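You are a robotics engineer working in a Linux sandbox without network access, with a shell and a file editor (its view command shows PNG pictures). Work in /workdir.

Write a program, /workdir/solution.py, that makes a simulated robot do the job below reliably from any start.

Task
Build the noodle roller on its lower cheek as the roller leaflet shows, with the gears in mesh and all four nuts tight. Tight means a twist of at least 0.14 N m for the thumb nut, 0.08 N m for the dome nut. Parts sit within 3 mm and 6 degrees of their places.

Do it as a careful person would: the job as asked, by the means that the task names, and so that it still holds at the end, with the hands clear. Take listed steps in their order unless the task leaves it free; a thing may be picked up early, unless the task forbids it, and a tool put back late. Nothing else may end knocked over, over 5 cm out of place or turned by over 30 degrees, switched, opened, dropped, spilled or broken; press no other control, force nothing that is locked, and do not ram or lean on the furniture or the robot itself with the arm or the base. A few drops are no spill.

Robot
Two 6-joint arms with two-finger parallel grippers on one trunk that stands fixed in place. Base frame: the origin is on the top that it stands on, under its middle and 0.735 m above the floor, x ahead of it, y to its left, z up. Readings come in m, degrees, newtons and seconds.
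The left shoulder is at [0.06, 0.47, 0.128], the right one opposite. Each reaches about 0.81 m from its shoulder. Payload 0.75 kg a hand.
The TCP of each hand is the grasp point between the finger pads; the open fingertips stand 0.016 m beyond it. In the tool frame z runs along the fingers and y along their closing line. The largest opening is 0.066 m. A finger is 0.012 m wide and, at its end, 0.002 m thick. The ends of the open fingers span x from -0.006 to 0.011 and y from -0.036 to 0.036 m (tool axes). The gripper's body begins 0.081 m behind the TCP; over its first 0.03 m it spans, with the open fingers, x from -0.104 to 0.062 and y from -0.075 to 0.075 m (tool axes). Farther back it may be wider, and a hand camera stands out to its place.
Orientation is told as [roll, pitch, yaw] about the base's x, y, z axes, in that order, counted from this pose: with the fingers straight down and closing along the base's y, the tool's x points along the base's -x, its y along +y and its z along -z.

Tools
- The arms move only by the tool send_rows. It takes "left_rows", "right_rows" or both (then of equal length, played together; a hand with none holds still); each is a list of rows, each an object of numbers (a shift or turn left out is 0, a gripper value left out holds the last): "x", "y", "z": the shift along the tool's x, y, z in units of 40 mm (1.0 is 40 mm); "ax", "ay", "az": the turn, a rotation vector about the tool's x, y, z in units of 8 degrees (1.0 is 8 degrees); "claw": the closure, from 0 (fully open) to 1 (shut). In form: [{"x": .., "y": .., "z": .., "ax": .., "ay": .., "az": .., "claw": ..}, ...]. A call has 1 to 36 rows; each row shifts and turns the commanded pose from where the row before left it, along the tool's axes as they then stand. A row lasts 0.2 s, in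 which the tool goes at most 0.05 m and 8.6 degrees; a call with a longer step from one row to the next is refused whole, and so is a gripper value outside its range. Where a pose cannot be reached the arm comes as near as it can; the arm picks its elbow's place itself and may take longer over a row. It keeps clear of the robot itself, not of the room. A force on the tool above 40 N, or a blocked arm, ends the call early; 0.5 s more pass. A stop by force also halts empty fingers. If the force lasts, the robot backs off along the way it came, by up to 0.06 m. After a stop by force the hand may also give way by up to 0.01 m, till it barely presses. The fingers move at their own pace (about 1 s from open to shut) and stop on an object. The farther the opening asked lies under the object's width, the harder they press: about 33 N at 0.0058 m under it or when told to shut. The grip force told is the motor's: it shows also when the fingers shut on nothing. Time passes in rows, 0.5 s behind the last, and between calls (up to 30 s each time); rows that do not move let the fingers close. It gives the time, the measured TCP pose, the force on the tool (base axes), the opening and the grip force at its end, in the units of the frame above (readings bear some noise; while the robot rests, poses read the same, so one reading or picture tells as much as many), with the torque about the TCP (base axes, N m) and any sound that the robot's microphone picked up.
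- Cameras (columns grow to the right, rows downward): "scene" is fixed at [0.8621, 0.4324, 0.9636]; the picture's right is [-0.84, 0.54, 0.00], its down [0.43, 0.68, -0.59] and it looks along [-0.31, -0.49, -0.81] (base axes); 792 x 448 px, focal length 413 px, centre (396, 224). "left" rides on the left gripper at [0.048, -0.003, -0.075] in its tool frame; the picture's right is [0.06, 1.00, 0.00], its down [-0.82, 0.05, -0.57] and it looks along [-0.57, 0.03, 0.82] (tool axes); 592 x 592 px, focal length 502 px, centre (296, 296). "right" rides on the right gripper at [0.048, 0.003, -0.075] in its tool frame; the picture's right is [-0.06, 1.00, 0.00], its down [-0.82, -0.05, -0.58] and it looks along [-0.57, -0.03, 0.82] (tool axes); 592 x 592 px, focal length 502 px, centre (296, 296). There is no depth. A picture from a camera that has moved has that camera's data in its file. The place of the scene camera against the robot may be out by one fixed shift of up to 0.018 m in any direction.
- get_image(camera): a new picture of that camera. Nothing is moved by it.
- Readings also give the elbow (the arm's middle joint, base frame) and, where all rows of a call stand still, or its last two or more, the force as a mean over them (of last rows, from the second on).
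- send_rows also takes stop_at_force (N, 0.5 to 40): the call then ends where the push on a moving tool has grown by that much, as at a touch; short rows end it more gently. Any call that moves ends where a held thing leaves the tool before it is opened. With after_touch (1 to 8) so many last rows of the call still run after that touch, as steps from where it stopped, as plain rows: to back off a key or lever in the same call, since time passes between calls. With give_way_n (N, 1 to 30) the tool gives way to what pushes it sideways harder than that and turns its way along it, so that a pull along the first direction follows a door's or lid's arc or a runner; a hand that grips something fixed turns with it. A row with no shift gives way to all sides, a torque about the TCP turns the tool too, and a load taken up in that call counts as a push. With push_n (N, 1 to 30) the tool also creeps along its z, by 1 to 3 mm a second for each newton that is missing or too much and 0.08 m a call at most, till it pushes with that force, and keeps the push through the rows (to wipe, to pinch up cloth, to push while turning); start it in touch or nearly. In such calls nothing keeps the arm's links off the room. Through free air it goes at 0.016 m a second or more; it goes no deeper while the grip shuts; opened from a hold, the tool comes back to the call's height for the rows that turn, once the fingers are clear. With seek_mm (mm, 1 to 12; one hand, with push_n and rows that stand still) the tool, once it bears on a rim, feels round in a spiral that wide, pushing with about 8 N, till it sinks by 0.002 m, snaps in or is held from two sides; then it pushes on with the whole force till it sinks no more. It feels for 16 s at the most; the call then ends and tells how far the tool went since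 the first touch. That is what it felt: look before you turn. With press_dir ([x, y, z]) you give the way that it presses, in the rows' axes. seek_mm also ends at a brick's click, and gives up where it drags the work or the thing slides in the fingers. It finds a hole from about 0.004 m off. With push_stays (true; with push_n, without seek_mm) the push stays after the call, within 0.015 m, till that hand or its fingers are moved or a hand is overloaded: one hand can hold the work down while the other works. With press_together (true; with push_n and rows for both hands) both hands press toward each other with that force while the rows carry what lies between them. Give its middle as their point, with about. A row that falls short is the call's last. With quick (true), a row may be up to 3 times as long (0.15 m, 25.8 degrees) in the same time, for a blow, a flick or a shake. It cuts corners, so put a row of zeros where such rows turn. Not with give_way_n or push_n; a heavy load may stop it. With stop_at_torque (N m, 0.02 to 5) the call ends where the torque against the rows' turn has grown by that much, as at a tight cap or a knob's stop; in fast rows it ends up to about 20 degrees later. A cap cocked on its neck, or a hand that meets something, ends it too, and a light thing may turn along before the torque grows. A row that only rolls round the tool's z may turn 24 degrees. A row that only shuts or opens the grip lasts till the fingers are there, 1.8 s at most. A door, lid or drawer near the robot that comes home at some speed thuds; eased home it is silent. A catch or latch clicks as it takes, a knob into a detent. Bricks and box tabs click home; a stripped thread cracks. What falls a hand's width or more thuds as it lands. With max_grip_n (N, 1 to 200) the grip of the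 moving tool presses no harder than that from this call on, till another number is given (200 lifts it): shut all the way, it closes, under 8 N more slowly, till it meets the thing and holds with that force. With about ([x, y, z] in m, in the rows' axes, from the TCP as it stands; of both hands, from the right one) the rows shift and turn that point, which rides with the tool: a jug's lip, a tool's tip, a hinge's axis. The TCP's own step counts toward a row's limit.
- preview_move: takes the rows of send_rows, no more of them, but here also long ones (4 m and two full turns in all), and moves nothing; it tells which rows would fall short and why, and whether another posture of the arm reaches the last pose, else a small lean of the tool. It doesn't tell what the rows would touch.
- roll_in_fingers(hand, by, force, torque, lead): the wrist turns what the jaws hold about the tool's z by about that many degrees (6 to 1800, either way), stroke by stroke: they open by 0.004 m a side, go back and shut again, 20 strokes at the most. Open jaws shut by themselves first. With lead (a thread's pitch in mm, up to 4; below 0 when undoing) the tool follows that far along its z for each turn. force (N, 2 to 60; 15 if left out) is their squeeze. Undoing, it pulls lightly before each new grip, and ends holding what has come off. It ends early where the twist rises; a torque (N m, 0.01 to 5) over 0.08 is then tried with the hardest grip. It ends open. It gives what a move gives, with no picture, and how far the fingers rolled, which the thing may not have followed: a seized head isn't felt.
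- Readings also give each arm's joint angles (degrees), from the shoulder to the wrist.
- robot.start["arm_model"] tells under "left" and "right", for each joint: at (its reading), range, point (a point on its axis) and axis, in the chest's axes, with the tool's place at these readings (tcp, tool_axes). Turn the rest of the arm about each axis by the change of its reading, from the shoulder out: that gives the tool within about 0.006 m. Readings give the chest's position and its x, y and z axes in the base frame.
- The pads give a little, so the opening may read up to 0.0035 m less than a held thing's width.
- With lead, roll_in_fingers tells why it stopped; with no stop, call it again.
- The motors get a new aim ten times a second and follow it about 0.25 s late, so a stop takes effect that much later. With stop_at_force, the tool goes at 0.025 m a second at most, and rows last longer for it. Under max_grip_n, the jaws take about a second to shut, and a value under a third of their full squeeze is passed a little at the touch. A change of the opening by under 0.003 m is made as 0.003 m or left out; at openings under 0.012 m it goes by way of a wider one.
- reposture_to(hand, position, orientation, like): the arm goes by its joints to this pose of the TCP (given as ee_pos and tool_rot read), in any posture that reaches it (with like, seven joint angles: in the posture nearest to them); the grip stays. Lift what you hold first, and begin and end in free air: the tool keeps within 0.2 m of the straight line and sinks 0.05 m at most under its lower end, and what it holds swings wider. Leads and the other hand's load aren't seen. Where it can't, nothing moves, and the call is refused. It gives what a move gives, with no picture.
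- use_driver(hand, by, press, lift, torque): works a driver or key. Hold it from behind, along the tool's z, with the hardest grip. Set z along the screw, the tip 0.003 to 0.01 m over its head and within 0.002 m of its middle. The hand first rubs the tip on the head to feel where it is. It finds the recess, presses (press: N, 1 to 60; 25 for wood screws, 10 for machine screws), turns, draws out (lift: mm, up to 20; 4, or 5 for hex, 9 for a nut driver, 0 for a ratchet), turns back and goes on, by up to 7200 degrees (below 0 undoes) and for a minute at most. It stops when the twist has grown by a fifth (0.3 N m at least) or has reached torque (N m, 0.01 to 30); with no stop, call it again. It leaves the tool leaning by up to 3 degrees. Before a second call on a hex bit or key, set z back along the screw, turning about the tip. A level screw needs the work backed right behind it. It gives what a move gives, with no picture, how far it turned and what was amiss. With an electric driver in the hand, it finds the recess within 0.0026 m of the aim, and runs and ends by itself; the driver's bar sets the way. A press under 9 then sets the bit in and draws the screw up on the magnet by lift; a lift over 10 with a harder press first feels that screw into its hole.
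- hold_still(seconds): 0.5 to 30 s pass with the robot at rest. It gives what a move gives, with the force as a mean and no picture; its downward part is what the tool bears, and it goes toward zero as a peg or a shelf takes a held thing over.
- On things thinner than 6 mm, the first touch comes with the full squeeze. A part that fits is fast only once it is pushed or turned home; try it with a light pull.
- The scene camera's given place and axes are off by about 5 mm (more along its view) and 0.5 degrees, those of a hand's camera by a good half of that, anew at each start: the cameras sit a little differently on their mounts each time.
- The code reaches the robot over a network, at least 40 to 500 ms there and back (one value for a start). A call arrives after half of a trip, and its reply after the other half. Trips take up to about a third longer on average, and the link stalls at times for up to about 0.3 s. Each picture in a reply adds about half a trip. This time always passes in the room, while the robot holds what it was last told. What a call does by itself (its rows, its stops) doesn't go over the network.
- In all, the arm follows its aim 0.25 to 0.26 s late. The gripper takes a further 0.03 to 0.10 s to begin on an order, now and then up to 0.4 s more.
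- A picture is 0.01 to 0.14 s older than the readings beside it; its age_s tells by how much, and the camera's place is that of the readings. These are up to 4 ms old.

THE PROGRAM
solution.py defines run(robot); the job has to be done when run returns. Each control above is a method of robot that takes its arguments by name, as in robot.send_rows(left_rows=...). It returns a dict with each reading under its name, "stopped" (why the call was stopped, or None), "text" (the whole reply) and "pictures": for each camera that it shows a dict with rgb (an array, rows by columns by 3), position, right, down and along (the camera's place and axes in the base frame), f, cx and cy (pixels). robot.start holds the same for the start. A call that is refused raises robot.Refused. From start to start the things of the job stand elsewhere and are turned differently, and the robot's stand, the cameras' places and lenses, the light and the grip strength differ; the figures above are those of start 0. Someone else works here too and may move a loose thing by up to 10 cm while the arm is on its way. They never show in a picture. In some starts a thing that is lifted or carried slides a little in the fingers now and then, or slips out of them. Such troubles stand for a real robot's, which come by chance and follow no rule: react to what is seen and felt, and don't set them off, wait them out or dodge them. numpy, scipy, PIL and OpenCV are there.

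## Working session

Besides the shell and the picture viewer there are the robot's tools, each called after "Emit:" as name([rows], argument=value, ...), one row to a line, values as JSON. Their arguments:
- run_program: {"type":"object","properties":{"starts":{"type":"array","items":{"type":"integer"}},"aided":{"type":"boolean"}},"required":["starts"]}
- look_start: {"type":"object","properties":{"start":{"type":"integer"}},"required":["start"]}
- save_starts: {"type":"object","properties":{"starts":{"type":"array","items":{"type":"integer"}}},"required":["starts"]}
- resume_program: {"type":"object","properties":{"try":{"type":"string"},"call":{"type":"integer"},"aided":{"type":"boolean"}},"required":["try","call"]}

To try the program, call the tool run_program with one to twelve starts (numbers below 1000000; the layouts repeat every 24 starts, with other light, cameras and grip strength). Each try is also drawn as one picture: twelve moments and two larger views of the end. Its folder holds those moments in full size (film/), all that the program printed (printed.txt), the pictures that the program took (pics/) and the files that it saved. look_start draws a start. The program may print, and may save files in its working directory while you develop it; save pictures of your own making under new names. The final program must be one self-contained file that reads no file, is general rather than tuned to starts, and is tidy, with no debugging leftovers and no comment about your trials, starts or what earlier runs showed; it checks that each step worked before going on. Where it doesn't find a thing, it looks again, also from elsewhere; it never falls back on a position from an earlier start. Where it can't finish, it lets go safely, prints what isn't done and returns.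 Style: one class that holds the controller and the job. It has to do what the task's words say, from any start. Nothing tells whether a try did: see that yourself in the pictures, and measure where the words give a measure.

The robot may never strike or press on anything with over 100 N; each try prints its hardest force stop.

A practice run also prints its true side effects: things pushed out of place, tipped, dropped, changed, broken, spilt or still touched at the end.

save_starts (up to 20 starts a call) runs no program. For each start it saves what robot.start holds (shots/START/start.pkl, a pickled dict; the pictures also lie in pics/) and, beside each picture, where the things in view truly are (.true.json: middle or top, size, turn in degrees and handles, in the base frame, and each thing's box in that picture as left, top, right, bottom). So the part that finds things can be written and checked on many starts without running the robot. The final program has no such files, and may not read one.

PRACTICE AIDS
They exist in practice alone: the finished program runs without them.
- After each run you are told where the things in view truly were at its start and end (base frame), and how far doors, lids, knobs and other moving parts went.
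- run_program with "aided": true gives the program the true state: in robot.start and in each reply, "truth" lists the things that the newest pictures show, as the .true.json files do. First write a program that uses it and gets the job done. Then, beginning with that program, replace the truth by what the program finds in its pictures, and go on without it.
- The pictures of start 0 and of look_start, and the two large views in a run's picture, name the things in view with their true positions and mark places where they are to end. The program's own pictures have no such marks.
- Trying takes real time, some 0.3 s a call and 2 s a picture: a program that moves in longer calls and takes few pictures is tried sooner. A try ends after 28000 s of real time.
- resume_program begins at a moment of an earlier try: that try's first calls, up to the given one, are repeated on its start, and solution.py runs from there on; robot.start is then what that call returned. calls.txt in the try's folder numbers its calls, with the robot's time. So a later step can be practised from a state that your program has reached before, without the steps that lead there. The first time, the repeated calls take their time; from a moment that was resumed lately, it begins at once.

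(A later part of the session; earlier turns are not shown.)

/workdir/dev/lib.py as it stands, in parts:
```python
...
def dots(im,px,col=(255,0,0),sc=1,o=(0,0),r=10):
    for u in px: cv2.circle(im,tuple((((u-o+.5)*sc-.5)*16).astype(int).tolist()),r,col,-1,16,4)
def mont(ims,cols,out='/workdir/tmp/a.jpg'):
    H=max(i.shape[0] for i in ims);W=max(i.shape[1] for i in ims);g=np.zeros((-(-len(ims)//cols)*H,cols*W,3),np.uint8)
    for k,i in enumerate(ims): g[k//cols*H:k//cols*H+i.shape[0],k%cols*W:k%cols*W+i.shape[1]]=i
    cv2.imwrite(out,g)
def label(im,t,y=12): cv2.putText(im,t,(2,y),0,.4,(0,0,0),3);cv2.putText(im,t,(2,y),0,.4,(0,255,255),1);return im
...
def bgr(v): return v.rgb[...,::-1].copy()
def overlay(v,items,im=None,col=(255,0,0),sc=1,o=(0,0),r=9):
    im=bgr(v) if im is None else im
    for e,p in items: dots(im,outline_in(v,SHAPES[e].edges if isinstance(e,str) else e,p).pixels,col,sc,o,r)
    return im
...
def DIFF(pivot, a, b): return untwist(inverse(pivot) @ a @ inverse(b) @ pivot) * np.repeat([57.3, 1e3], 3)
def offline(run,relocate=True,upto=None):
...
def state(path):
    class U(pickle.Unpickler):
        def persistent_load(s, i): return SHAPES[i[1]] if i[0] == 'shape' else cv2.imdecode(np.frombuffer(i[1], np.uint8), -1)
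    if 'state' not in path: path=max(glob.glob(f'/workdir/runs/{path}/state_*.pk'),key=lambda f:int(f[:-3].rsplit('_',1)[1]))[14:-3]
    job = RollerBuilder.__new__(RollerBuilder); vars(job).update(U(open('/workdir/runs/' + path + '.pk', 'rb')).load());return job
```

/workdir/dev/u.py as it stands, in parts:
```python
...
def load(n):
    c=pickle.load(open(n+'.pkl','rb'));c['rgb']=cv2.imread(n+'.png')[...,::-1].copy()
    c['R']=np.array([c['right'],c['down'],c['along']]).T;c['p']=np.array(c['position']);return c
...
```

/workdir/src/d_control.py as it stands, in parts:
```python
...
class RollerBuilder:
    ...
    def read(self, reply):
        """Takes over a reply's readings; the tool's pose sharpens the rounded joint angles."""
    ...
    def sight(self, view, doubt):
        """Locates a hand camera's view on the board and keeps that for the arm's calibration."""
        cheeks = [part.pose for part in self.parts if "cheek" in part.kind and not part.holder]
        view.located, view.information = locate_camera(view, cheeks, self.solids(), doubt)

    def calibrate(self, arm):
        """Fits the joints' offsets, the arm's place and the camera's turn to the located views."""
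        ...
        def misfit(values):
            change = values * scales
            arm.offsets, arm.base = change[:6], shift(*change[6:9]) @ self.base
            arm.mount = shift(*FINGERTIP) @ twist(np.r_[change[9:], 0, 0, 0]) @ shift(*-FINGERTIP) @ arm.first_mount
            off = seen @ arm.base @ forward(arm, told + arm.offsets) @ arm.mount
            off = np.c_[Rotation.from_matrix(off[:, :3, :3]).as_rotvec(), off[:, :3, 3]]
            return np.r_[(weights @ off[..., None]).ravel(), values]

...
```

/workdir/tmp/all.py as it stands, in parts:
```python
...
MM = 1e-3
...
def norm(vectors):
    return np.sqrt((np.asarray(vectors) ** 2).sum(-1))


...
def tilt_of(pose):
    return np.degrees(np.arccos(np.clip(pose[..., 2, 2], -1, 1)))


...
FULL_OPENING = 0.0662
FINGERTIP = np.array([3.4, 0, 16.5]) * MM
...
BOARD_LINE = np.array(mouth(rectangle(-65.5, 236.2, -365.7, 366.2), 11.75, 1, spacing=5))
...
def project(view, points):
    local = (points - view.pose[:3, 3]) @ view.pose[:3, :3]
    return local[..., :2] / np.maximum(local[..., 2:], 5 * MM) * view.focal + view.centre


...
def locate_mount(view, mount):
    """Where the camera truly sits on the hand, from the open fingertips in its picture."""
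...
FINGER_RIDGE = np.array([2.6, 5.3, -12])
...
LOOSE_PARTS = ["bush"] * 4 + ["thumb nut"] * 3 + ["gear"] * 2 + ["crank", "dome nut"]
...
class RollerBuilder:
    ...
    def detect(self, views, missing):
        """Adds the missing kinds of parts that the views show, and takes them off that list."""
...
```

Emit:
run_program(starts=[6,8,9,12,16,17,18,20], aided=true)

```text
start 6: the program ran to its end; ended at 105 s after 91 calls; force stops 0; side effects: none; picture: runs/018_start6/film.png
truly, at the start (base frame, m): bush middle [0.634, -0.219, 0.02], turned 134.0 degrees; bush middle [0.548, -0.207, 0.02], turned 83.0 degrees; bush middle [0.679, -0.291, 0.02], turned -41.0 degrees; upper cheek middle [0.447, 0.24, 0.031], turned 95.0 degrees; bush middle [0.317, -0.294, 0.008], turned 22.0 degrees; spacer sleeve middle [0.39, -0.221, 0.062], turned 95.0 degrees; short roller middle [0.493, -0.313, 0.081], turned 95.0 degrees; spacer sleeve middle [0.4, -0.341, 0.062], turned 95.0 degrees; gear middle [0.6, -0.028, 0.017], turned -165.0 degrees; long roller middle [0.486, -0.233, 0.094], turned 95.0 degrees; gear middle [0.642, 0.133, 0.017], turned 71.0 degrees; spacer sleeve middle [0.395, -0.281, 0.062], turned 95.0 degrees; crank middle [0.485, 0.106, 0.031], turned 19.0 degrees; thumb nut middle [0.405, 0.111, 0.02], turned -175.0 degrees; thumb nut middle [0.356, -0.039, 0.02], turned -159.0 degrees; thumb nut middle [0.344, 0.322, 0.02], turned -168.0 degrees
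truly, at the end (base frame, m): bush middle [0.634, -0.219, 0.02], turned 134.0 degrees; bush middle [0.548, -0.207, 0.02], turned 83.0 degrees; bush middle [0.679, -0.291, 0.02], turned -41.0 degrees; upper cheek middle [0.447, 0.24, 0.031], turned 95.0 degrees; bush middle [0.317, -0.294, 0.008], turned 22.0 degrees; spacer sleeve middle [0.39, -0.221, 0.062], turned 95.0 degrees; short roller middle [0.493, -0.313, 0.081], turned 95.0 degrees; spacer sleeve middle [0.4, -0.341, 0.062], turned 95.0 degrees; gear middle [0.6, -0.028, 0.017], turned -165.0 degrees; long roller middle [0.486, -0.233, 0.094], turned 95.0 degrees; gear middle [0.642, 0.133, 0.017], turned 71.0 degrees; spacer sleeve middle [0.395, -0.281, 0.062], turned 95.0 degrees; crank middle [0.485, 0.106, 0.031], turned 19.0 degrees; thumb nut middle [0.405, 0.111, 0.02], turned -175.0 degrees; thumb nut middle [0.356, -0.039, 0.02], turned -159.0 degrees; thumb nut middle [0.344, 0.322, 0.02], turned -168.0 degrees

start 8: the program ran to its end; ended at 113 s after 91 calls; force stops 0; side effects: none; picture: runs/018_start8/film.png
truly, at the start (base frame, m): bush middle [0.546, -0.362, 0.02], turned -170.0 degrees; bush middle [0.69, -0.099, 0.02], turned 158.0 degrees; bush middle [0.551, -0.232, 0.02], turned -13.0 degrees; upper cheek middle [0.507, 0.28, 0.031], turned 90.0 degrees; bush middle [0.391, -0.127, 0.02], turned 118.0 degrees; spacer sleeve middle [0.409, -0.175, 0.062], turned 90.0 degrees; short roller middle [0.503, -0.275, 0.081], turned 90.0 degrees; spacer sleeve middle [0.408, -0.295, 0.062], turned 90.0 degrees; gear middle [0.606, -0.074, 0.017], turned 97.0 degrees; long roller middle [0.504, -0.195, 0.094], turned 90.0 degrees; gear middle [0.65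, -0.005, 0.017], turned 71.0 degrees; spacer sleeve middle [0.409, -0.235, 0.062], turned 90.0 degrees; crank middle [0.585, 0.134, 0.031], turned 14.0 degrees; thumb nut middle [0.67, 0.145, 0.02], turned 142.0 degrees; thumb nut middle [0.487, 0.166, 0.02], turned -52.0 degrees; thumb nut middle [0.399, 0.195, 0.02], turned -72.0 degrees
truly, at the end (base frame, m): bush middle [0.546, -0.362, 0.02], turned -170.0 degrees; bush middle [0.69, -0.099, 0.02], turned 158.0 degrees; bush middle [0.551, -0.232, 0.02], turned -13.0 degrees; upper cheek middle [0.507, 0.28, 0.031], turned 90.0 degrees; bush middle [0.391, -0.127, 0.02], turned 118.0 degrees; spacer sleeve middle [0.409, -0.175, 0.062], turned 90.0 degrees; short roller middle [0.503, -0.275, 0.081], turned 90.0 degrees; spacer sleeve middle [0.408, -0.295, 0.062], turned 90.0 degrees; gear middle [0.606, -0.074, 0.017], turned 97.0 degrees; long roller middle [0.504, -0.195, 0.094], turned 90.0 degrees; gear middle [0.65, -0.005, 0.017], turned 71.0 degrees; spacer sleeve middle [0.409, -0.235, 0.062], turned 90.0 degrees; crank middle [0.585, 0.134, 0.031], turned 14.0 degrees; thumb nut middle [0.67, 0.145, 0.02], turned 142.0 degrees; thumb nut middle [0.487, 0.166, 0.02], turned -52.0 degrees; thumb nut middle [0.399, 0.195, 0.02], turned -72.0 degrees

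start 9: the program ran to its end; ended at 110 s after 91 calls; force stops 0; side effects: none; picture: runs/018_start9/film.png
truly, at the start (base frame, m): bush middle [0.572, -0.378, 0.02], turned -103.0 degrees; bush middle [0.482, -0.431, 0.02], turned 14.0 degrees; bush middle [0.682, -0.399, 0.02], turned 165.0 degrees; upper cheek middle [0.513, 0.194, 0.031], turned 90.0 degrees; bush middle [0.67, -0.208, 0.02], turned 67.0 degrees; spacer sleeve middle [0.415, -0.261, 0.062], turned 90.0 degrees; short roller middle [0.51, -0.361, 0.081], turned 90.0 degrees; spacer sleeve middle [0.415, -0.381, 0.062], turned 90.0 degrees; gear middle [0.398, 0.05, 0.017], turned -109.0 degrees; long roller middle [0.51, -0.281, 0.094], turned 90.0 degrees; gear middle [0.589, 0.148, 0.017], turned -141.0 degrees; spacer sleeve middle [0.415, -0.321, 0.062], turned 90.0 degrees; crank middle [0.672, 0.091, 0.031], turned 167.0 degrees; thumb nut middle [0.663, -0.064, 0.02], turned -64.0 degrees; thumb nut middle [0.586, 0.304, 0.02], turned 2.0 degrees; thumb nut middle [0.45, 0.318, 0.013], turned 127.0 degrees
truly, at the end (base frame, m): bush middle [0.572, -0.378, 0.02], turned -103.0 degrees; bush middle [0.482, -0.431, 0.02], turned 14.0 degrees; bush middle [0.682, -0.399, 0.02], turned 165.0 degrees; upper cheek middle [0.513, 0.194, 0.031], turned 90.0 degrees; bush middle [0.67, -0.208, 0.02], turned 67.0 degrees; spacer sleeve middle [0.415, -0.261, 0.062], turned 90.0 degrees; short roller middle [0.51, -0.361, 0.081], turned 90.0 degrees; spacer sleeve middle [0.415, -0.381, 0.062], turned 90.0 degrees; gear middle [0.398, 0.05, 0.017], turned -109.0 degrees; long roller middle [0.51, -0.281, 0.094], turned 90.0 degrees; gear middle [0.589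, 0.148, 0.017], turned -141.0 degrees; spacer sleeve middle [0.415, -0.321, 0.062], turned 90.0 degrees; crank middle [0.672, 0.091, 0.031], turned 167.0 degrees; thumb nut middle [0.663, -0.064, 0.02], turned -64.0 degrees; thumb nut middle [0.586, 0.304, 0.02], turned 2.0 degrees; thumb nut middle [0.45, 0.318, 0.013], turned 127.0 degrees

start 12: the program ran to its end; ended at 133 s after 91 calls; force stops 0; side effects: none; picture: runs/018_start12/film.png
truly, at the start (base frame, m): bush middle [0.565, -0.365, 0.02], turned 110.0 degrees; bush middle [0.653, -0.139, 0.02], turned 19.0 degrees; bush middle [0.693, -0.255, 0.02], turned 21.0 degrees; upper cheek middle [0.503, 0.251, 0.031], turned 95.0 degrees; bush middle [0.587, 0.023, 0.02], turned 110.0 degrees; spacer sleeve middle [0.445, -0.21, 0.062], turned 95.0 degrees; short roller middle [0.548, -0.302, 0.081], turned 95.0 degrees; spacer sleeve middle [0.454, -0.33, 0.062], turned 95.0 degrees; gear middle [0.579, 0.076, 0.017], turned -63.0 degrees; long roller middle [0.541, -0.222, 0.094], turned 95.0 degrees; gear middle [0.646, -0.082, 0.017], turned 64.0 degrees; spacer sleeve middle [0.45, -0.27, 0.062], turned 95.0 degrees; crank middle [0.592, 0.385, 0.024], turned -121.0 degrees; thumb nut middle [0.408, 0.358, 0.02], turned -98.0 degrees; thumb nut middle [0.402, 0.04, 0.02], turned 138.0 degrees; thumb nut middle [0.427, 0.13, 0.02], turned 0.0 degrees
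truly, at the end (base frame, m): bush middle [0.565, -0.365, 0.02], turned 110.0 degrees; bush middle [0.653, -0.139, 0.02], turned 19.0 degrees; bush middle [0.693, -0.255, 0.02], turned 21.0 degrees; upper cheek middle [0.503, 0.251, 0.031], turned 95.0 degrees; bush middle [0.587, 0.023, 0.02], turned 110.0 degrees; spacer sleeve middle [0.445, -0.21, 0.062], turned 95.0 degrees; short roller middle [0.548, -0.302, 0.081], turned 95.0 degrees; spacer sleeve middle [0.454, -0.33, 0.062], turned 95.0 degrees; gear middle [0.579, 0.076, 0.017], turned -63.0 degrees; long roller middle [0.541, -0.222, 0.094], turned 95.0 degrees; gear middle [0.646, -0.082, 0.017], turned 64.0 degrees; spacer sleeve middle [0.45, -0.27, 0.062], turned 95.0 degrees; crank middle [0.592, 0.385, 0.024], turned -121.0 degrees; thumb nut middle [0.408, 0.358, 0.02], turned -98.0 degrees; thumb nut middle [0.402, 0.04, 0.02], turned 138.0 degrees; thumb nut middle [0.427, 0.13, 0.02], turned 0.0 degrees

start 16: the program ran to its end; ended at 104 s after 91 calls; force stops 0; side effects: none; picture: runs/018_start16/film.png
truly, at the start (base frame, m): bush middle [0.674, -0.01, 0.02], turned 50.0 degrees; bush middle [0.612, 0.055, 0.02], turned -155.0 degrees; bush middle [0.653, -0.16, 0.02], turned -96.0 degrees; upper cheek middle [0.487, 0.283, 0.031], turned 92.0 degrees; bush middle [0.638, -0.098, 0.02], turned 64.0 degrees; spacer sleeve middle [0.404, -0.175, 0.062], turned 92.0 degrees; short roller middle [0.502, -0.272, 0.081], turned 92.0 degrees; spacer sleeve middle [0.408, -0.295, 0.062], turned 92.0 degrees; gear middle [0.385, 0.269, 0.017], turned 95.0 degrees; long roller middle [0.5, -0.192, 0.094], turned 92.0 degrees; gear middle [0.568, 0.356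, 0.017], turned -60.0 degrees; spacer sleeve middle [0.406, -0.235, 0.062], turned 92.0 degrees; crank middle [0.369, 0.396, 0.025], turned 70.0 degrees; thumb nut middle [0.63, 0.34, 0.02], turned -5.0 degrees; thumb nut middle [0.663, 0.176, 0.02], turned -81.0 degrees; thumb nut middle [0.403, 0.323, 0.02], turned 12.0 degrees
truly, at the end (base frame, m): bush middle [0.674, -0.01, 0.02], turned 50.0 degrees; bush middle [0.612, 0.055, 0.02], turned -155.0 degrees; bush middle [0.653, -0.16, 0.02], turned -96.0 degrees; upper cheek middle [0.487, 0.283, 0.031], turned 92.0 degrees; bush middle [0.638, -0.098, 0.02], turned 64.0 degrees; spacer sleeve middle [0.404, -0.175, 0.062], turned 92.0 degrees; short roller middle [0.502, -0.272, 0.081], turned 92.0 degrees; spacer sleeve middle [0.408, -0.295, 0.062], turned 92.0 degrees; gear middle [0.385, 0.269, 0.017], turned 95.0 degrees; long roller middle [0.5, -0.192, 0.094], turned 92.0 degrees; gear middle [0.568, 0.356, 0.017], turned -60.0 degrees; spacer sleeve middle [0.406, -0.235, 0.062], turned 92.0 degrees; crank middle [0.369, 0.396, 0.025], turned 70.0 degrees; thumb nut middle [0.63, 0.34, 0.02], turned -5.0 degrees; thumb nut middle [0.663, 0.176, 0.02], turned -81.0 degrees; thumb nut middle [0.403, 0.323, 0.02], turned 12.0 degrees

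start 17: the program ran to its end; ended at 143 s after 91 calls; force stops 0; side effects: none; picture: runs/018_start17/film.png
truly, at the start (base frame, m): bush middle [0.358, -0.309, 0.02], turned 51.0 degrees; bush middle [0.559, 0.005, 0.02], turned -164.0 degrees; bush middle [0.429, -0.206, 0.02], turned 177.0 degrees; upper cheek middle [0.473, 0.314, 0.031], turned 91.0 degrees; bush middle [0.606, -0.302, 0.02], turned -113.0 degrees; spacer sleeve middle [0.384, -0.143, 0.062], turned 91.0 degrees; short roller middle [0.481, -0.241, 0.081], turned 91.0 degrees; spacer sleeve middle [0.386, -0.263, 0.062], turned 91.0 degrees; gear middle [0.534, 0.225, 0.017], turned 162.0 degrees; long roller middle [0.48, -0.161, 0.094], turned 91.0 degrees; gear middle [0.638, 0.39, 0.017], turned -17.0 degrees; spacer sleeve middle [0.385, -0.203, 0.062], turned 91.0 degrees; crank middle [0.344, 0.085, 0.031], turned -93.0 degrees; thumb nut middle [0.399, 0.166, 0.02], turned 2.0 degrees; thumb nut middle [0.353, 0.251, 0.02], turned 174.0 degrees; thumb nut middle [0.473, 0.18, 0.02], turned -108.0 degrees
truly, at the end (base frame, m): bush middle [0.358, -0.309, 0.02], turned 51.0 degrees; bush middle [0.559, 0.005, 0.02], turned -164.0 degrees; bush middle [0.429, -0.206, 0.02], turned 177.0 degrees; upper cheek middle [0.473, 0.314, 0.031], turned 91.0 degrees; bush middle [0.606, -0.302, 0.02], turned -113.0 degrees; spacer sleeve middle [0.384, -0.143, 0.062], turned 91.0 degrees; short roller middle [0.481, -0.241, 0.081], turned 91.0 degrees; spacer sleeve middle [0.386, -0.263, 0.062], turned 91.0 degrees; gear middle [0.534, 0.225, 0.017], turned 162.0 degrees; long roller middle [0.48, -0.161, 0.094], turned 91.0 degrees; gear middle [0.638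, 0.39, 0.017], turned -17.0 degrees; spacer sleeve middle [0.385, -0.203, 0.062], turned 91.0 degrees; crank middle [0.344, 0.085, 0.031], turned -93.0 degrees; thumb nut middle [0.399, 0.166, 0.02], turned 2.0 degrees; thumb nut middle [0.353, 0.251, 0.02], turned 174.0 degrees; thumb nut middle [0.473, 0.18, 0.02], turned -108.0 degrees

start 18: the program ran to its end; ended at 140 s after 91 calls; force stops 0; side effects: none; picture: runs/018_start18/film.png
truly, at the start (base frame, m): bush middle [0.592, -0.424, 0.02], turned 14.0 degrees; bush middle [0.654, -0.125, 0.02], turned 41.0 degrees; bush middle [0.657, -0.202, 0.02], turned -153.0 degrees; upper cheek middle [0.483, 0.202, 0.031], turned 90.0 degrees; bush middle [0.54, -0.069, 0.02], turned -108.0 degrees; spacer sleeve middle [0.386, -0.253, 0.062], turned 90.0 degrees; short roller middle [0.48, -0.353, 0.081], turned 90.0 degrees; spacer sleeve middle [0.385, -0.373, 0.062], turned 90.0 degrees; gear middle [0.554, -0.139, 0.017], turned -25.0 degrees; long roller middle [0.481, -0.273, 0.094], turned 90.0 degrees; gear middle [0.634, -0.049, 0.017], turned -119.0 degrees; spacer sleeve middle [0.385, -0.313, 0.062], turned 90.0 degrees; crank middle [0.62, 0.074, 0.031], turned -35.0 degrees; thumb nut middle [0.65, 0.019, 0.02], turned -171.0 degrees; thumb nut middle [0.466, 0.332, 0.013], turned 1.0 degrees; thumb nut middle [0.361, 0.236, 0.02], turned -93.0 degrees
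truly, at the end (base frame, m): bush middle [0.592, -0.424, 0.02], turned 14.0 degrees; bush middle [0.654, -0.125, 0.02], turned 41.0 degrees; bush middle [0.657, -0.202, 0.02], turned -153.0 degrees; upper cheek middle [0.483, 0.202, 0.031], turned 90.0 degrees; bush middle [0.54, -0.069, 0.02], turned -108.0 degrees; spacer sleeve middle [0.386, -0.253, 0.062], turned 90.0 degrees; short roller middle [0.48, -0.353, 0.081], turned 90.0 degrees; spacer sleeve middle [0.385, -0.373, 0.062], turned 90.0 degrees; gear middle [0.554, -0.139, 0.017], turned -25.0 degrees; long roller middle [0.481, -0.273, 0.094], turned 90.0 degrees; gear middle [0.634, -0.049, 0.017], turned -119.0 degrees; spacer sleeve middle [0.385, -0.313, 0.062], turned 90.0 degrees; crank middle [0.62, 0.074, 0.031], turned -35.0 degrees; thumb nut middle [0.65, 0.019, 0.02], turned -171.0 degrees; thumb nut middle [0.466, 0.332, 0.013], turned 1.0 degrees; thumb nut middle [0.361, 0.236, 0.02], turned -93.0 degrees

start 20: the program ran to its end; ended at 138 s after 91 calls; force stops 0; side effects: none; picture: runs/018_start20/film.png
truly, at the start (base frame, m): bush middle [0.571, 0.027, 0.02], turned 20.0 degrees; bush middle [0.521, -0.121, 0.02], turned 164.0 degrees; bush middle [0.554, -0.184, 0.02], turned -168.0 degrees; upper cheek middle [0.514, 0.309, 0.031], turned 88.0 degrees; bush middle [0.686, 0.167, 0.02], turned 48.0 degrees; spacer sleeve middle [0.406, -0.143, 0.062], turned 88.0 degrees; short roller middle [0.498, -0.246, 0.081], turned 88.0 degrees; spacer sleeve middle [0.402, -0.263, 0.062], turned 88.0 degrees; gear middle [0.682, 0.05, 0.017], turned -167.0 degrees; long roller middle [0.5, -0.166, 0.094], turned 88.0 degrees; gear middle [0.385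, 0.078, 0.017], turned -50.0 degrees; spacer sleeve middle [0.404, -0.203, 0.062], turned 88.0 degrees; crank middle [0.7, 0.343, 0.031], turned -86.0 degrees; thumb nut middle [0.557, 0.17, 0.02], turned 158.0 degrees; thumb nut middle [0.41, 0.342, 0.02], turned -66.0 degrees; thumb nut middle [0.414, 0.185, 0.02], turned 63.0 degrees
truly, at the end (base frame, m): bush middle [0.571, 0.027, 0.02], turned 20.0 degrees; bush middle [0.521, -0.121, 0.02], turned 164.0 degrees; bush middle [0.554, -0.184, 0.02], turned -168.0 degrees; upper cheek middle [0.514, 0.309, 0.031], turned 88.0 degrees; bush middle [0.686, 0.167, 0.02], turned 48.0 degrees; spacer sleeve middle [0.406, -0.143, 0.062], turned 88.0 degrees; short roller middle [0.498, -0.246, 0.081], turned 88.0 degrees; spacer sleeve middle [0.402, -0.263, 0.062], turned 88.0 degrees; gear middle [0.682, 0.05, 0.017], turned -167.0 degrees; long roller middle [0.5, -0.166, 0.094], turned 88.0 degrees; gear middle [0.385, 0.078, 0.017], turned -50.0 degrees; spacer sleeve middle [0.404, -0.203, 0.062], turned 88.0 degrees; crank middle [0.7, 0.343, 0.031], turned -86.0 degrees; thumb nut middle [0.557, 0.17, 0.02], turned 158.0 degrees; thumb nut middle [0.41, 0.342, 0.02], turned -66.0 degrees; thumb nut middle [0.414, 0.185, 0.02], turned 63.0 degrees
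```

```bash
cd /workdir && mkdir -p lay && cat > tmp/mk.py <<'E'
exec(open('/workdir/dev/lib.py').read())
cv2.setNumThreads(1)
LOG=lambda *a,**k:0
for s in map(int,sys.argv[1:]):
    st=[r for r in (f'018_start{s}',f'015_start{s}') if os.path.exists(f'runs/{r}/state_91.pk')]
    if st: job=state(st[0]+'/state_91')
    else:
        job=offline(glob.glob(f'runs/0[01][09]_start{s}')[0],True,28);job.detect(job.views,list(LOOSE_PARTS))
    pickle.dump(dict(arms={h:{k:getattr(a,k) for k in('hand','shoulder','offsets','base','mount')} for h,a in job.arms.items()},parts=[(p.kind,p.pose) for p in job.parts],leaflet=job.leaflet,base=job.base),open(f'lay/{s}.pk','wb'))
    print(s,len(job.parts),[(p.kind[:5],int(tilt_of(p.pose))) for p in job.parts if tilt_of(p.pose)>3],flush=True)
E
python3 tmp/mk.py 0 2 4 6 8 10 12 14 16 18 20 22 5 7 > tmp/o0 & python3 tmp/mk.py 1 3 9 11 13 15 17 19 21 23 > tmp/o1; wait; sort -n tmp/o0 tmp/o1
```

```text
0 21 [('thumb', 51), ('bush', 75), ('crank', 88)]
1 21 [('thumb', 180), ('bush', 73), ('crank', 11)]
2 21 [('thumb', 91), ('thumb', 180), ('bush', 91), ('crank', 11)]
3 21 [('crank', 100)]
4 21 [('gear', 46), ('thumb', 25), ('bush', 180), ('crank', 12)]
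5 21 [('bush', 9), ('bush', 65), ('bush', 180), ('crank', 11)]
6 21 [('bush', 180), ('dome ', 176), ('crank', 11)]
7 21 [('gear', 41), ('bush', 67), ('crank', 11)]
8 21 [('crank', 11)]
9 21 [('thumb', 51), ('crank', 11)]
10 21 [('gear', 36), ('gear', 29)]
11 21 [('gear', 40), ('thumb', 24), ('crank', 88)]
12 21 [('dome ', 180)]
13 21 [('thumb', 90), ('crank', 12)]
14 21 [('thumb', 180), ('crank', 11)]
15 21 [('bush', 180), ('crank', 24)]
16 21 [('crank', 27)]
17 19 [('bush', 4), ('crank', 11)]
18 21 [('thumb', 90), ('crank', 11)]
19 21 [('bush', 180), ('crank', 89)]
20 21 [('crank', 11)]
21 21 [('thumb', 27), ('crank', 12)]
22 21 [('gear', 31), ('thumb', 56), ('thumb', 29), ('crank', 11)]
23 21 [('gear', 39), ('gear', 24), ('thumb', 45), ('dome ', 115)]
```

```bash
cd /workdir; cat runs/018_start17/log.txt; grep -h dome runs/018_start{6,12}/log.txt; cat > tmp/t.py <<'E'
exec(open('/workdir/dev/lib.py').read())
job=state('018_start17')
ims=[]
for v in job.views[::2]:
    im=overlay(v,[(p.kind,p.pose) for p in job.parts]+[(BOARD_LINE,np.eye(4))],col=(0,255,0),r=14);ims.append(cv2.resize(im,None,fx=.6,fy=.6,interpolation=cv2.INTER_AREA))
mont(ims,5)
for a in job.arms.values(): job.calibrate(a);print(a.offsets,norm(job.misfit[:-12].reshape(-1,6)))
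for s in (6,12):
    print({(t['name'],t['tilt']) for f in glob.glob(f'runs/018_start{s}/v/*.pk') for t in pickle.load(open(f,'rb'))['truth'] if t['name']=='dome nut'})
E
python3 tmp/t.py
```

```text
[91 143s] detect gear 0.72 0.58 [122. 176.  21.]
[91 143s] detect gear 0.8 0.5 [226. 336.  21.]
[91 143s] detect thumb nut 0.67 0.74 [-62. 204.  21.]
[91 143s] detect thumb nut 0.72 0.74 [ 58. 132.  21.]
[91 143s] detect thumb nut 0.7 0.61 [-14. 116.  21.]
[91 143s] detect dome nut 0.55 0.52 [  50. -112.   21.]
[91 143s] detect bush 0.67 0.38 [ 178. -352.   21.]
[91 143s] detect bush 0.57 0.35 [138. -44.  21.]
[91 143s] detect bush 0.62 0.3 [  10. -260.   21.]
[91 143s] detect bush 0.52 0.25 [-74.  12.  21.]
[91 143s] detect bush 0.75 0.24 [ -62. -360.   21.]
[91 143s] detect dome nut 0.49 0.07 [314. -20.   9.]
[91 143s] detect crank 0.7 0.38 [-70.  52.  21.]
[91 143s] ['bush', 'dome nut']
[91 143s] CHECK surveyed
[91 105s] detect dome nut 0.44 0.09 [114. 132.  21.]
[91 105s] detect dome nut 0.68 0.05 [162. 412.   9.]
[91 133s] detect dome nut 0.75 0.3 [234. 412.   9.]
[-1.05 -0.05 -0.31  2.26  2.97 -1.61] [2.07 1.87 1.08 0.97 1.26 1.35 0.93 1.49 8.65 1.96 0.94 1.52 3.11 2.68]
[ 1.22  0.34  0.15 -2.38 -1.43  0.99] [1.15 1.17 1.45 0.4  0.37 3.14 3.9  3.44 1.64 1.85 9.8  6.27 2.45 3.95]
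set()
set()
```

View /workdir/tmp/a.jpg

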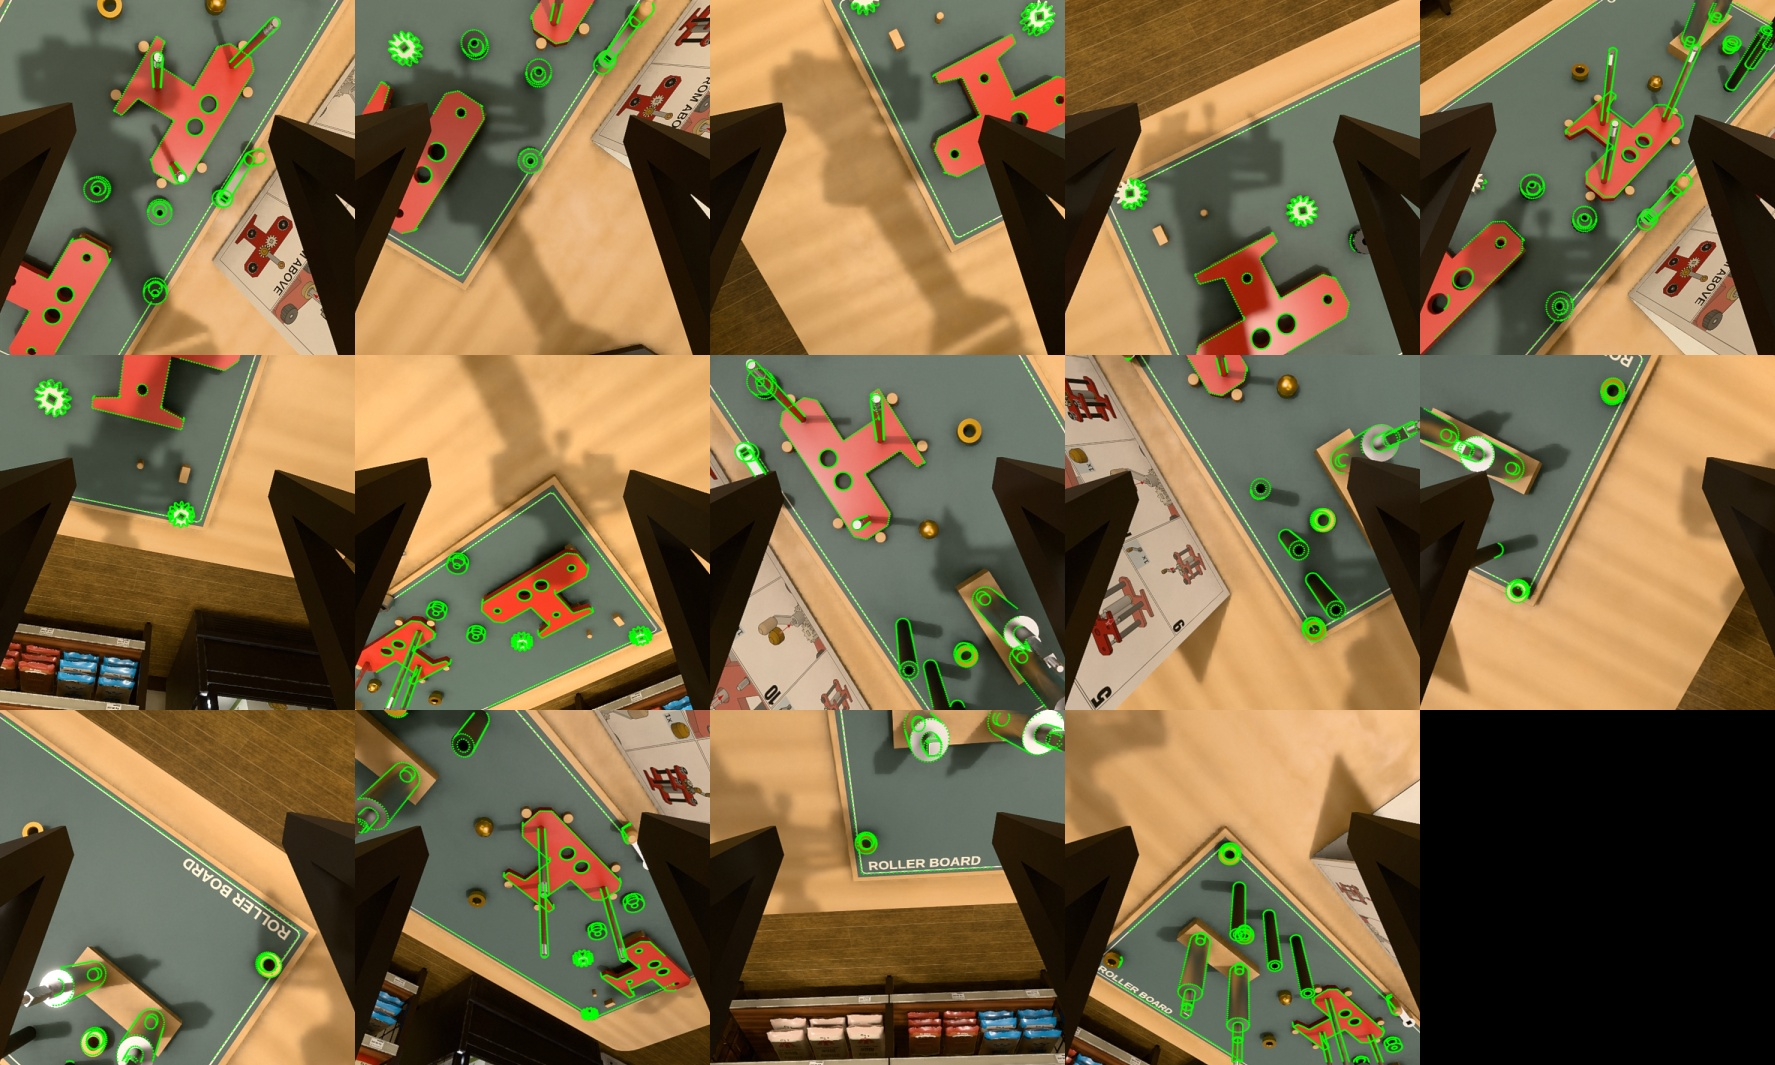

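```bash
cd /workdir && cat > tmp/t.py <<'E'
exec(open('/workdir/dev/lib.py').read())
for s in (17,6,8,9,12,16,18,20):
  job=state(f'018_start{s}')
  for a in job.arms.values():
    job.calibrate(a);m=norm(job.misfit[:-12].reshape(-1,6));print(s,a.hand,a.offsets,(a.base-job.base)[:3,3]*1e3,job.misfit[-3:]*.15,'med %.1f max %.1f'%(np.median(m),m.max()),end=' | ')
    V=[v for v in job.views if v.arm is a]
    if s==17 and a.hand=='right':
        for v in V: print('\n ',DIFF(v.pose,v.located,v.pose),end='')
    for v in V: job.sight(v,.5)
    job.calibrate(a);m=norm(job.misfit[:-12].reshape(-1,6));print('again med %.1f max %.1f'%(np.median(m),m.max()),V[0].focal)
E
python3 tmp/t.py
```

```text
17 left [-1.05 -0.05 -0.31  2.26  2.97 -1.61] [ -0.58 -14.83  -1.54] [-0.09 -0.01  0.01] med 1.5 max 8.7 | again med 1.4 max 8.6 502.5
17 right [ 1.22  0.34  0.15 -2.38 -1.43  0.99] [ -5.04 -15.38  -4.  ] [ 0.05  0.23 -0.  ] med 2.1 max 9.8 | 
  [ 0.08  0.07  0.02 -0.41  0.81  0.4 ]
  [-0.03  0.09  0.02 -0.75 -0.03  0.57]
  [ 0.09 -0.08  0.07  0.19  0.93  1.27]
  [ 0.18  0.03  0.06 -0.38  1.23 -1.03]
  [ 0.12 -0.06  0.05  0.46  0.69 -0.67]
  [ 0.18 -0.04  0.02  0.22 -0.24  0.15]
  [ 0.21 -0.06 -0.09  0.63 -0.29  0.22]
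  [ 0.31  0.05 -0.16 -0.61  0.06 -0.31]
  [ 0.01 -0.18 -0.03  1.71  0.19  0.8 ]
  [-0.01  0.   -0.   -0.55  0.52  0.19]
  [-0.55  0.11  0.1  -0.94  2.52  0.57]
  [-0.42  0.03  0.14 -1.24 -0.41 -4.85]
  [ 0.04 -0.13  0.04  1.81 -0.29  0.48]
  [ 0.03 -0.17  0.02  2.72  0.87  1.14]again med 1.7 max 4.2 502.5
6 left [ 0.28 -0.13  0.62  0.07 -0.94 -3.  ] [3.41 6.4  1.74] [ 0.03 -0.1   0.01] med 1.4 max 2.8 | again med 1.3 max 2.7 502.5
6 right [-1.26 -0.36  0.32  3.09 -0.76 -1.34] [-3.    3.85  0.08] [-0.06  0.11 -0.  ] med 1.1 max 6.6 | again med 1.0 max 6.8 502.5
8 left [ 0.6  -0.01 -0.17 -0.62  0.6  -3.96] [-7.01  8.24 -0.82] [0.12 0.05 0.01] med 0.6 max 1.7 | again med 0.6 max 1.8 502.5
8 right [-1.72 -0.1  -0.6   4.41 -0.57 -0.42] [-19.02   4.64  -1.43] [-0.15 -0.06 -0.  ] med 1.7 max 4.2 | again med 1.5 max 4.1 502.5
9 left [-1.79 -0.33 -0.22  5.97  0.98  0.4 ] [10.61 -7.61 -2.3 ] [ 0.24  0.28 -0.  ] med 1.0 max 1.2 | again med 1.0 max 1.2 502.5
9 right [-0.13 -0.06  0.25 -0.41 -1.12  4.03] [  0.66 -11.1    0.61] [-0.   -0.11  0.  ] med 0.9 max 6.6 | again med 0.8 max 6.5 502.5
12 left [ 0.42  0.34 -0.68 -2.45 -2.   -5.01] [-11.56 -14.    -1.16] [0.09 0.03 0.01] med 0.8 max 1.8 | again med 0.7 max 1.7 502.5
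12 right [ 1.34  0.11 -0.06 -2.69  1.3  -2.17] [  8.94 -12.6   -0.49] [ 0.04 -0.04 -0.01] med 1.2 max 6.7 | again med 1.2 max 7.1 502.5
16 left [-1.13 -0.12  0.06  2.61  2.29  0.85] [  5.66 -17.17  -0.43] [-0.19  0.   -0.  ] med 0.8 max 4.3 | again med 0.7 max 4.3 502.5
16 right [ 0.58  0.15 -0.   -0.65 -2.32 -1.33] [ -2.32 -18.46  -0.93] [-0.24 -0.05 -0.01] med 2.5 max 7.8 | again med 2.4 max 7.6 502.5
18 left [ 0.81 -0.01  0.36 -1.62  1.66 -1.21] [  4.12 -13.59   0.57] [-0.02  0.43  0.01] med 1.8 max 2.9 | again med 1.6 max 2.8 502.5
18 right [-0.08 -0.2   0.31 -0.63  0.98  0.91] [ -3.47 -12.52  -0.21] [-0.02  0.01  0.  ] med 0.6 max 4.8 | again med 0.5 max 0.9 502.5
20 left [-1.09 -0.24 -0.1   3.14  0.63  0.42] [-10.96  -4.19  -1.71] [ 0.21  0.03 -0.  ] med 1.2 max 2.5 | again med 1.2 max 2.4 502.5
20 right [ 0.06 -0.13 -0.11  0.12 -0.67 -0.64] [-13.35  -7.51  -0.64] [-0.05  0.08  0.  ] med 1.3 max 6.1 | again med 1.3 max 6.4 502.5
```

```bash
cd /workdir && cat > tmp/t.py <<'E'
exec(open('/workdir/dev/lib.py').read())
ims=[]
for s,h in ((17,'right'),(17,'left'),(16,'right'),(18,'left'),(8,'right'),(8,'left')):
    job=state(f'018_start{s}');a=job.arms[h]
    S=pickle.load(open(f'shots/{s}/start.pkl','rb'));m0=RollerBuilder(Record(start=S)).arms[h].mount
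    V=[v for v in job.views if v.arm is a]
    ms=np.array([locate_mount(v,m0)[:3,3]-m0[:3,3] for v in V])*1e3
    print(s,h,np.median(ms,0),np.percentile(ms,80,0)-np.percentile(ms,20,0))
    v=V[4];cam=Record(**{**vars(v),'pose':a.mount})
    for side in(-1,1):
        p=FINGERTIP+(0,side*FULL_OPENING/2,0);c=project(cam,p);o=np.round(c-(50,40)).astype(int);im=cv2.resize(bgr(v)[o[1]:o[1]+100,o[0]:o[0]+100],None,fx=4,fy=4,interpolation=cv2.INTER_CUBIC)
        near,far=p+(.0051,0,0),p-(.0051,0,0)
        pts=np.vstack([np.linspace(near,far,12),np.linspace(far,far+np.array([-4.6,side*.5,-20])*MM,12),np.linspace(near,near+FINGER_RIDGE*(1,side,1)*MM,12)])
        dots(im,project(cam,pts),(0,255,0),4,o,16);ims.append(label(im,f'{s}{h}'))
mont(ims,4)
E
python3 tmp/t.py
```

```text
17 right [-2.14 -0.33  0.73] [2.74 4.47 6.75]
17 left [-2.25  0.26 -1.25] [0.02 0.03 0.1 ]
16 right [-2.21 -4.81  2.66] [0.03 0.02 0.1 ]
18 left [ 1.56 -0.25 -1.93] [0.19 0.03 0.3 ]
8 right [-1.89  2.38 -2.36] [0.02 0.03 0.05]
8 left [-0.42 -2.77 -3.65] [0.02 0.04 0.07]
```

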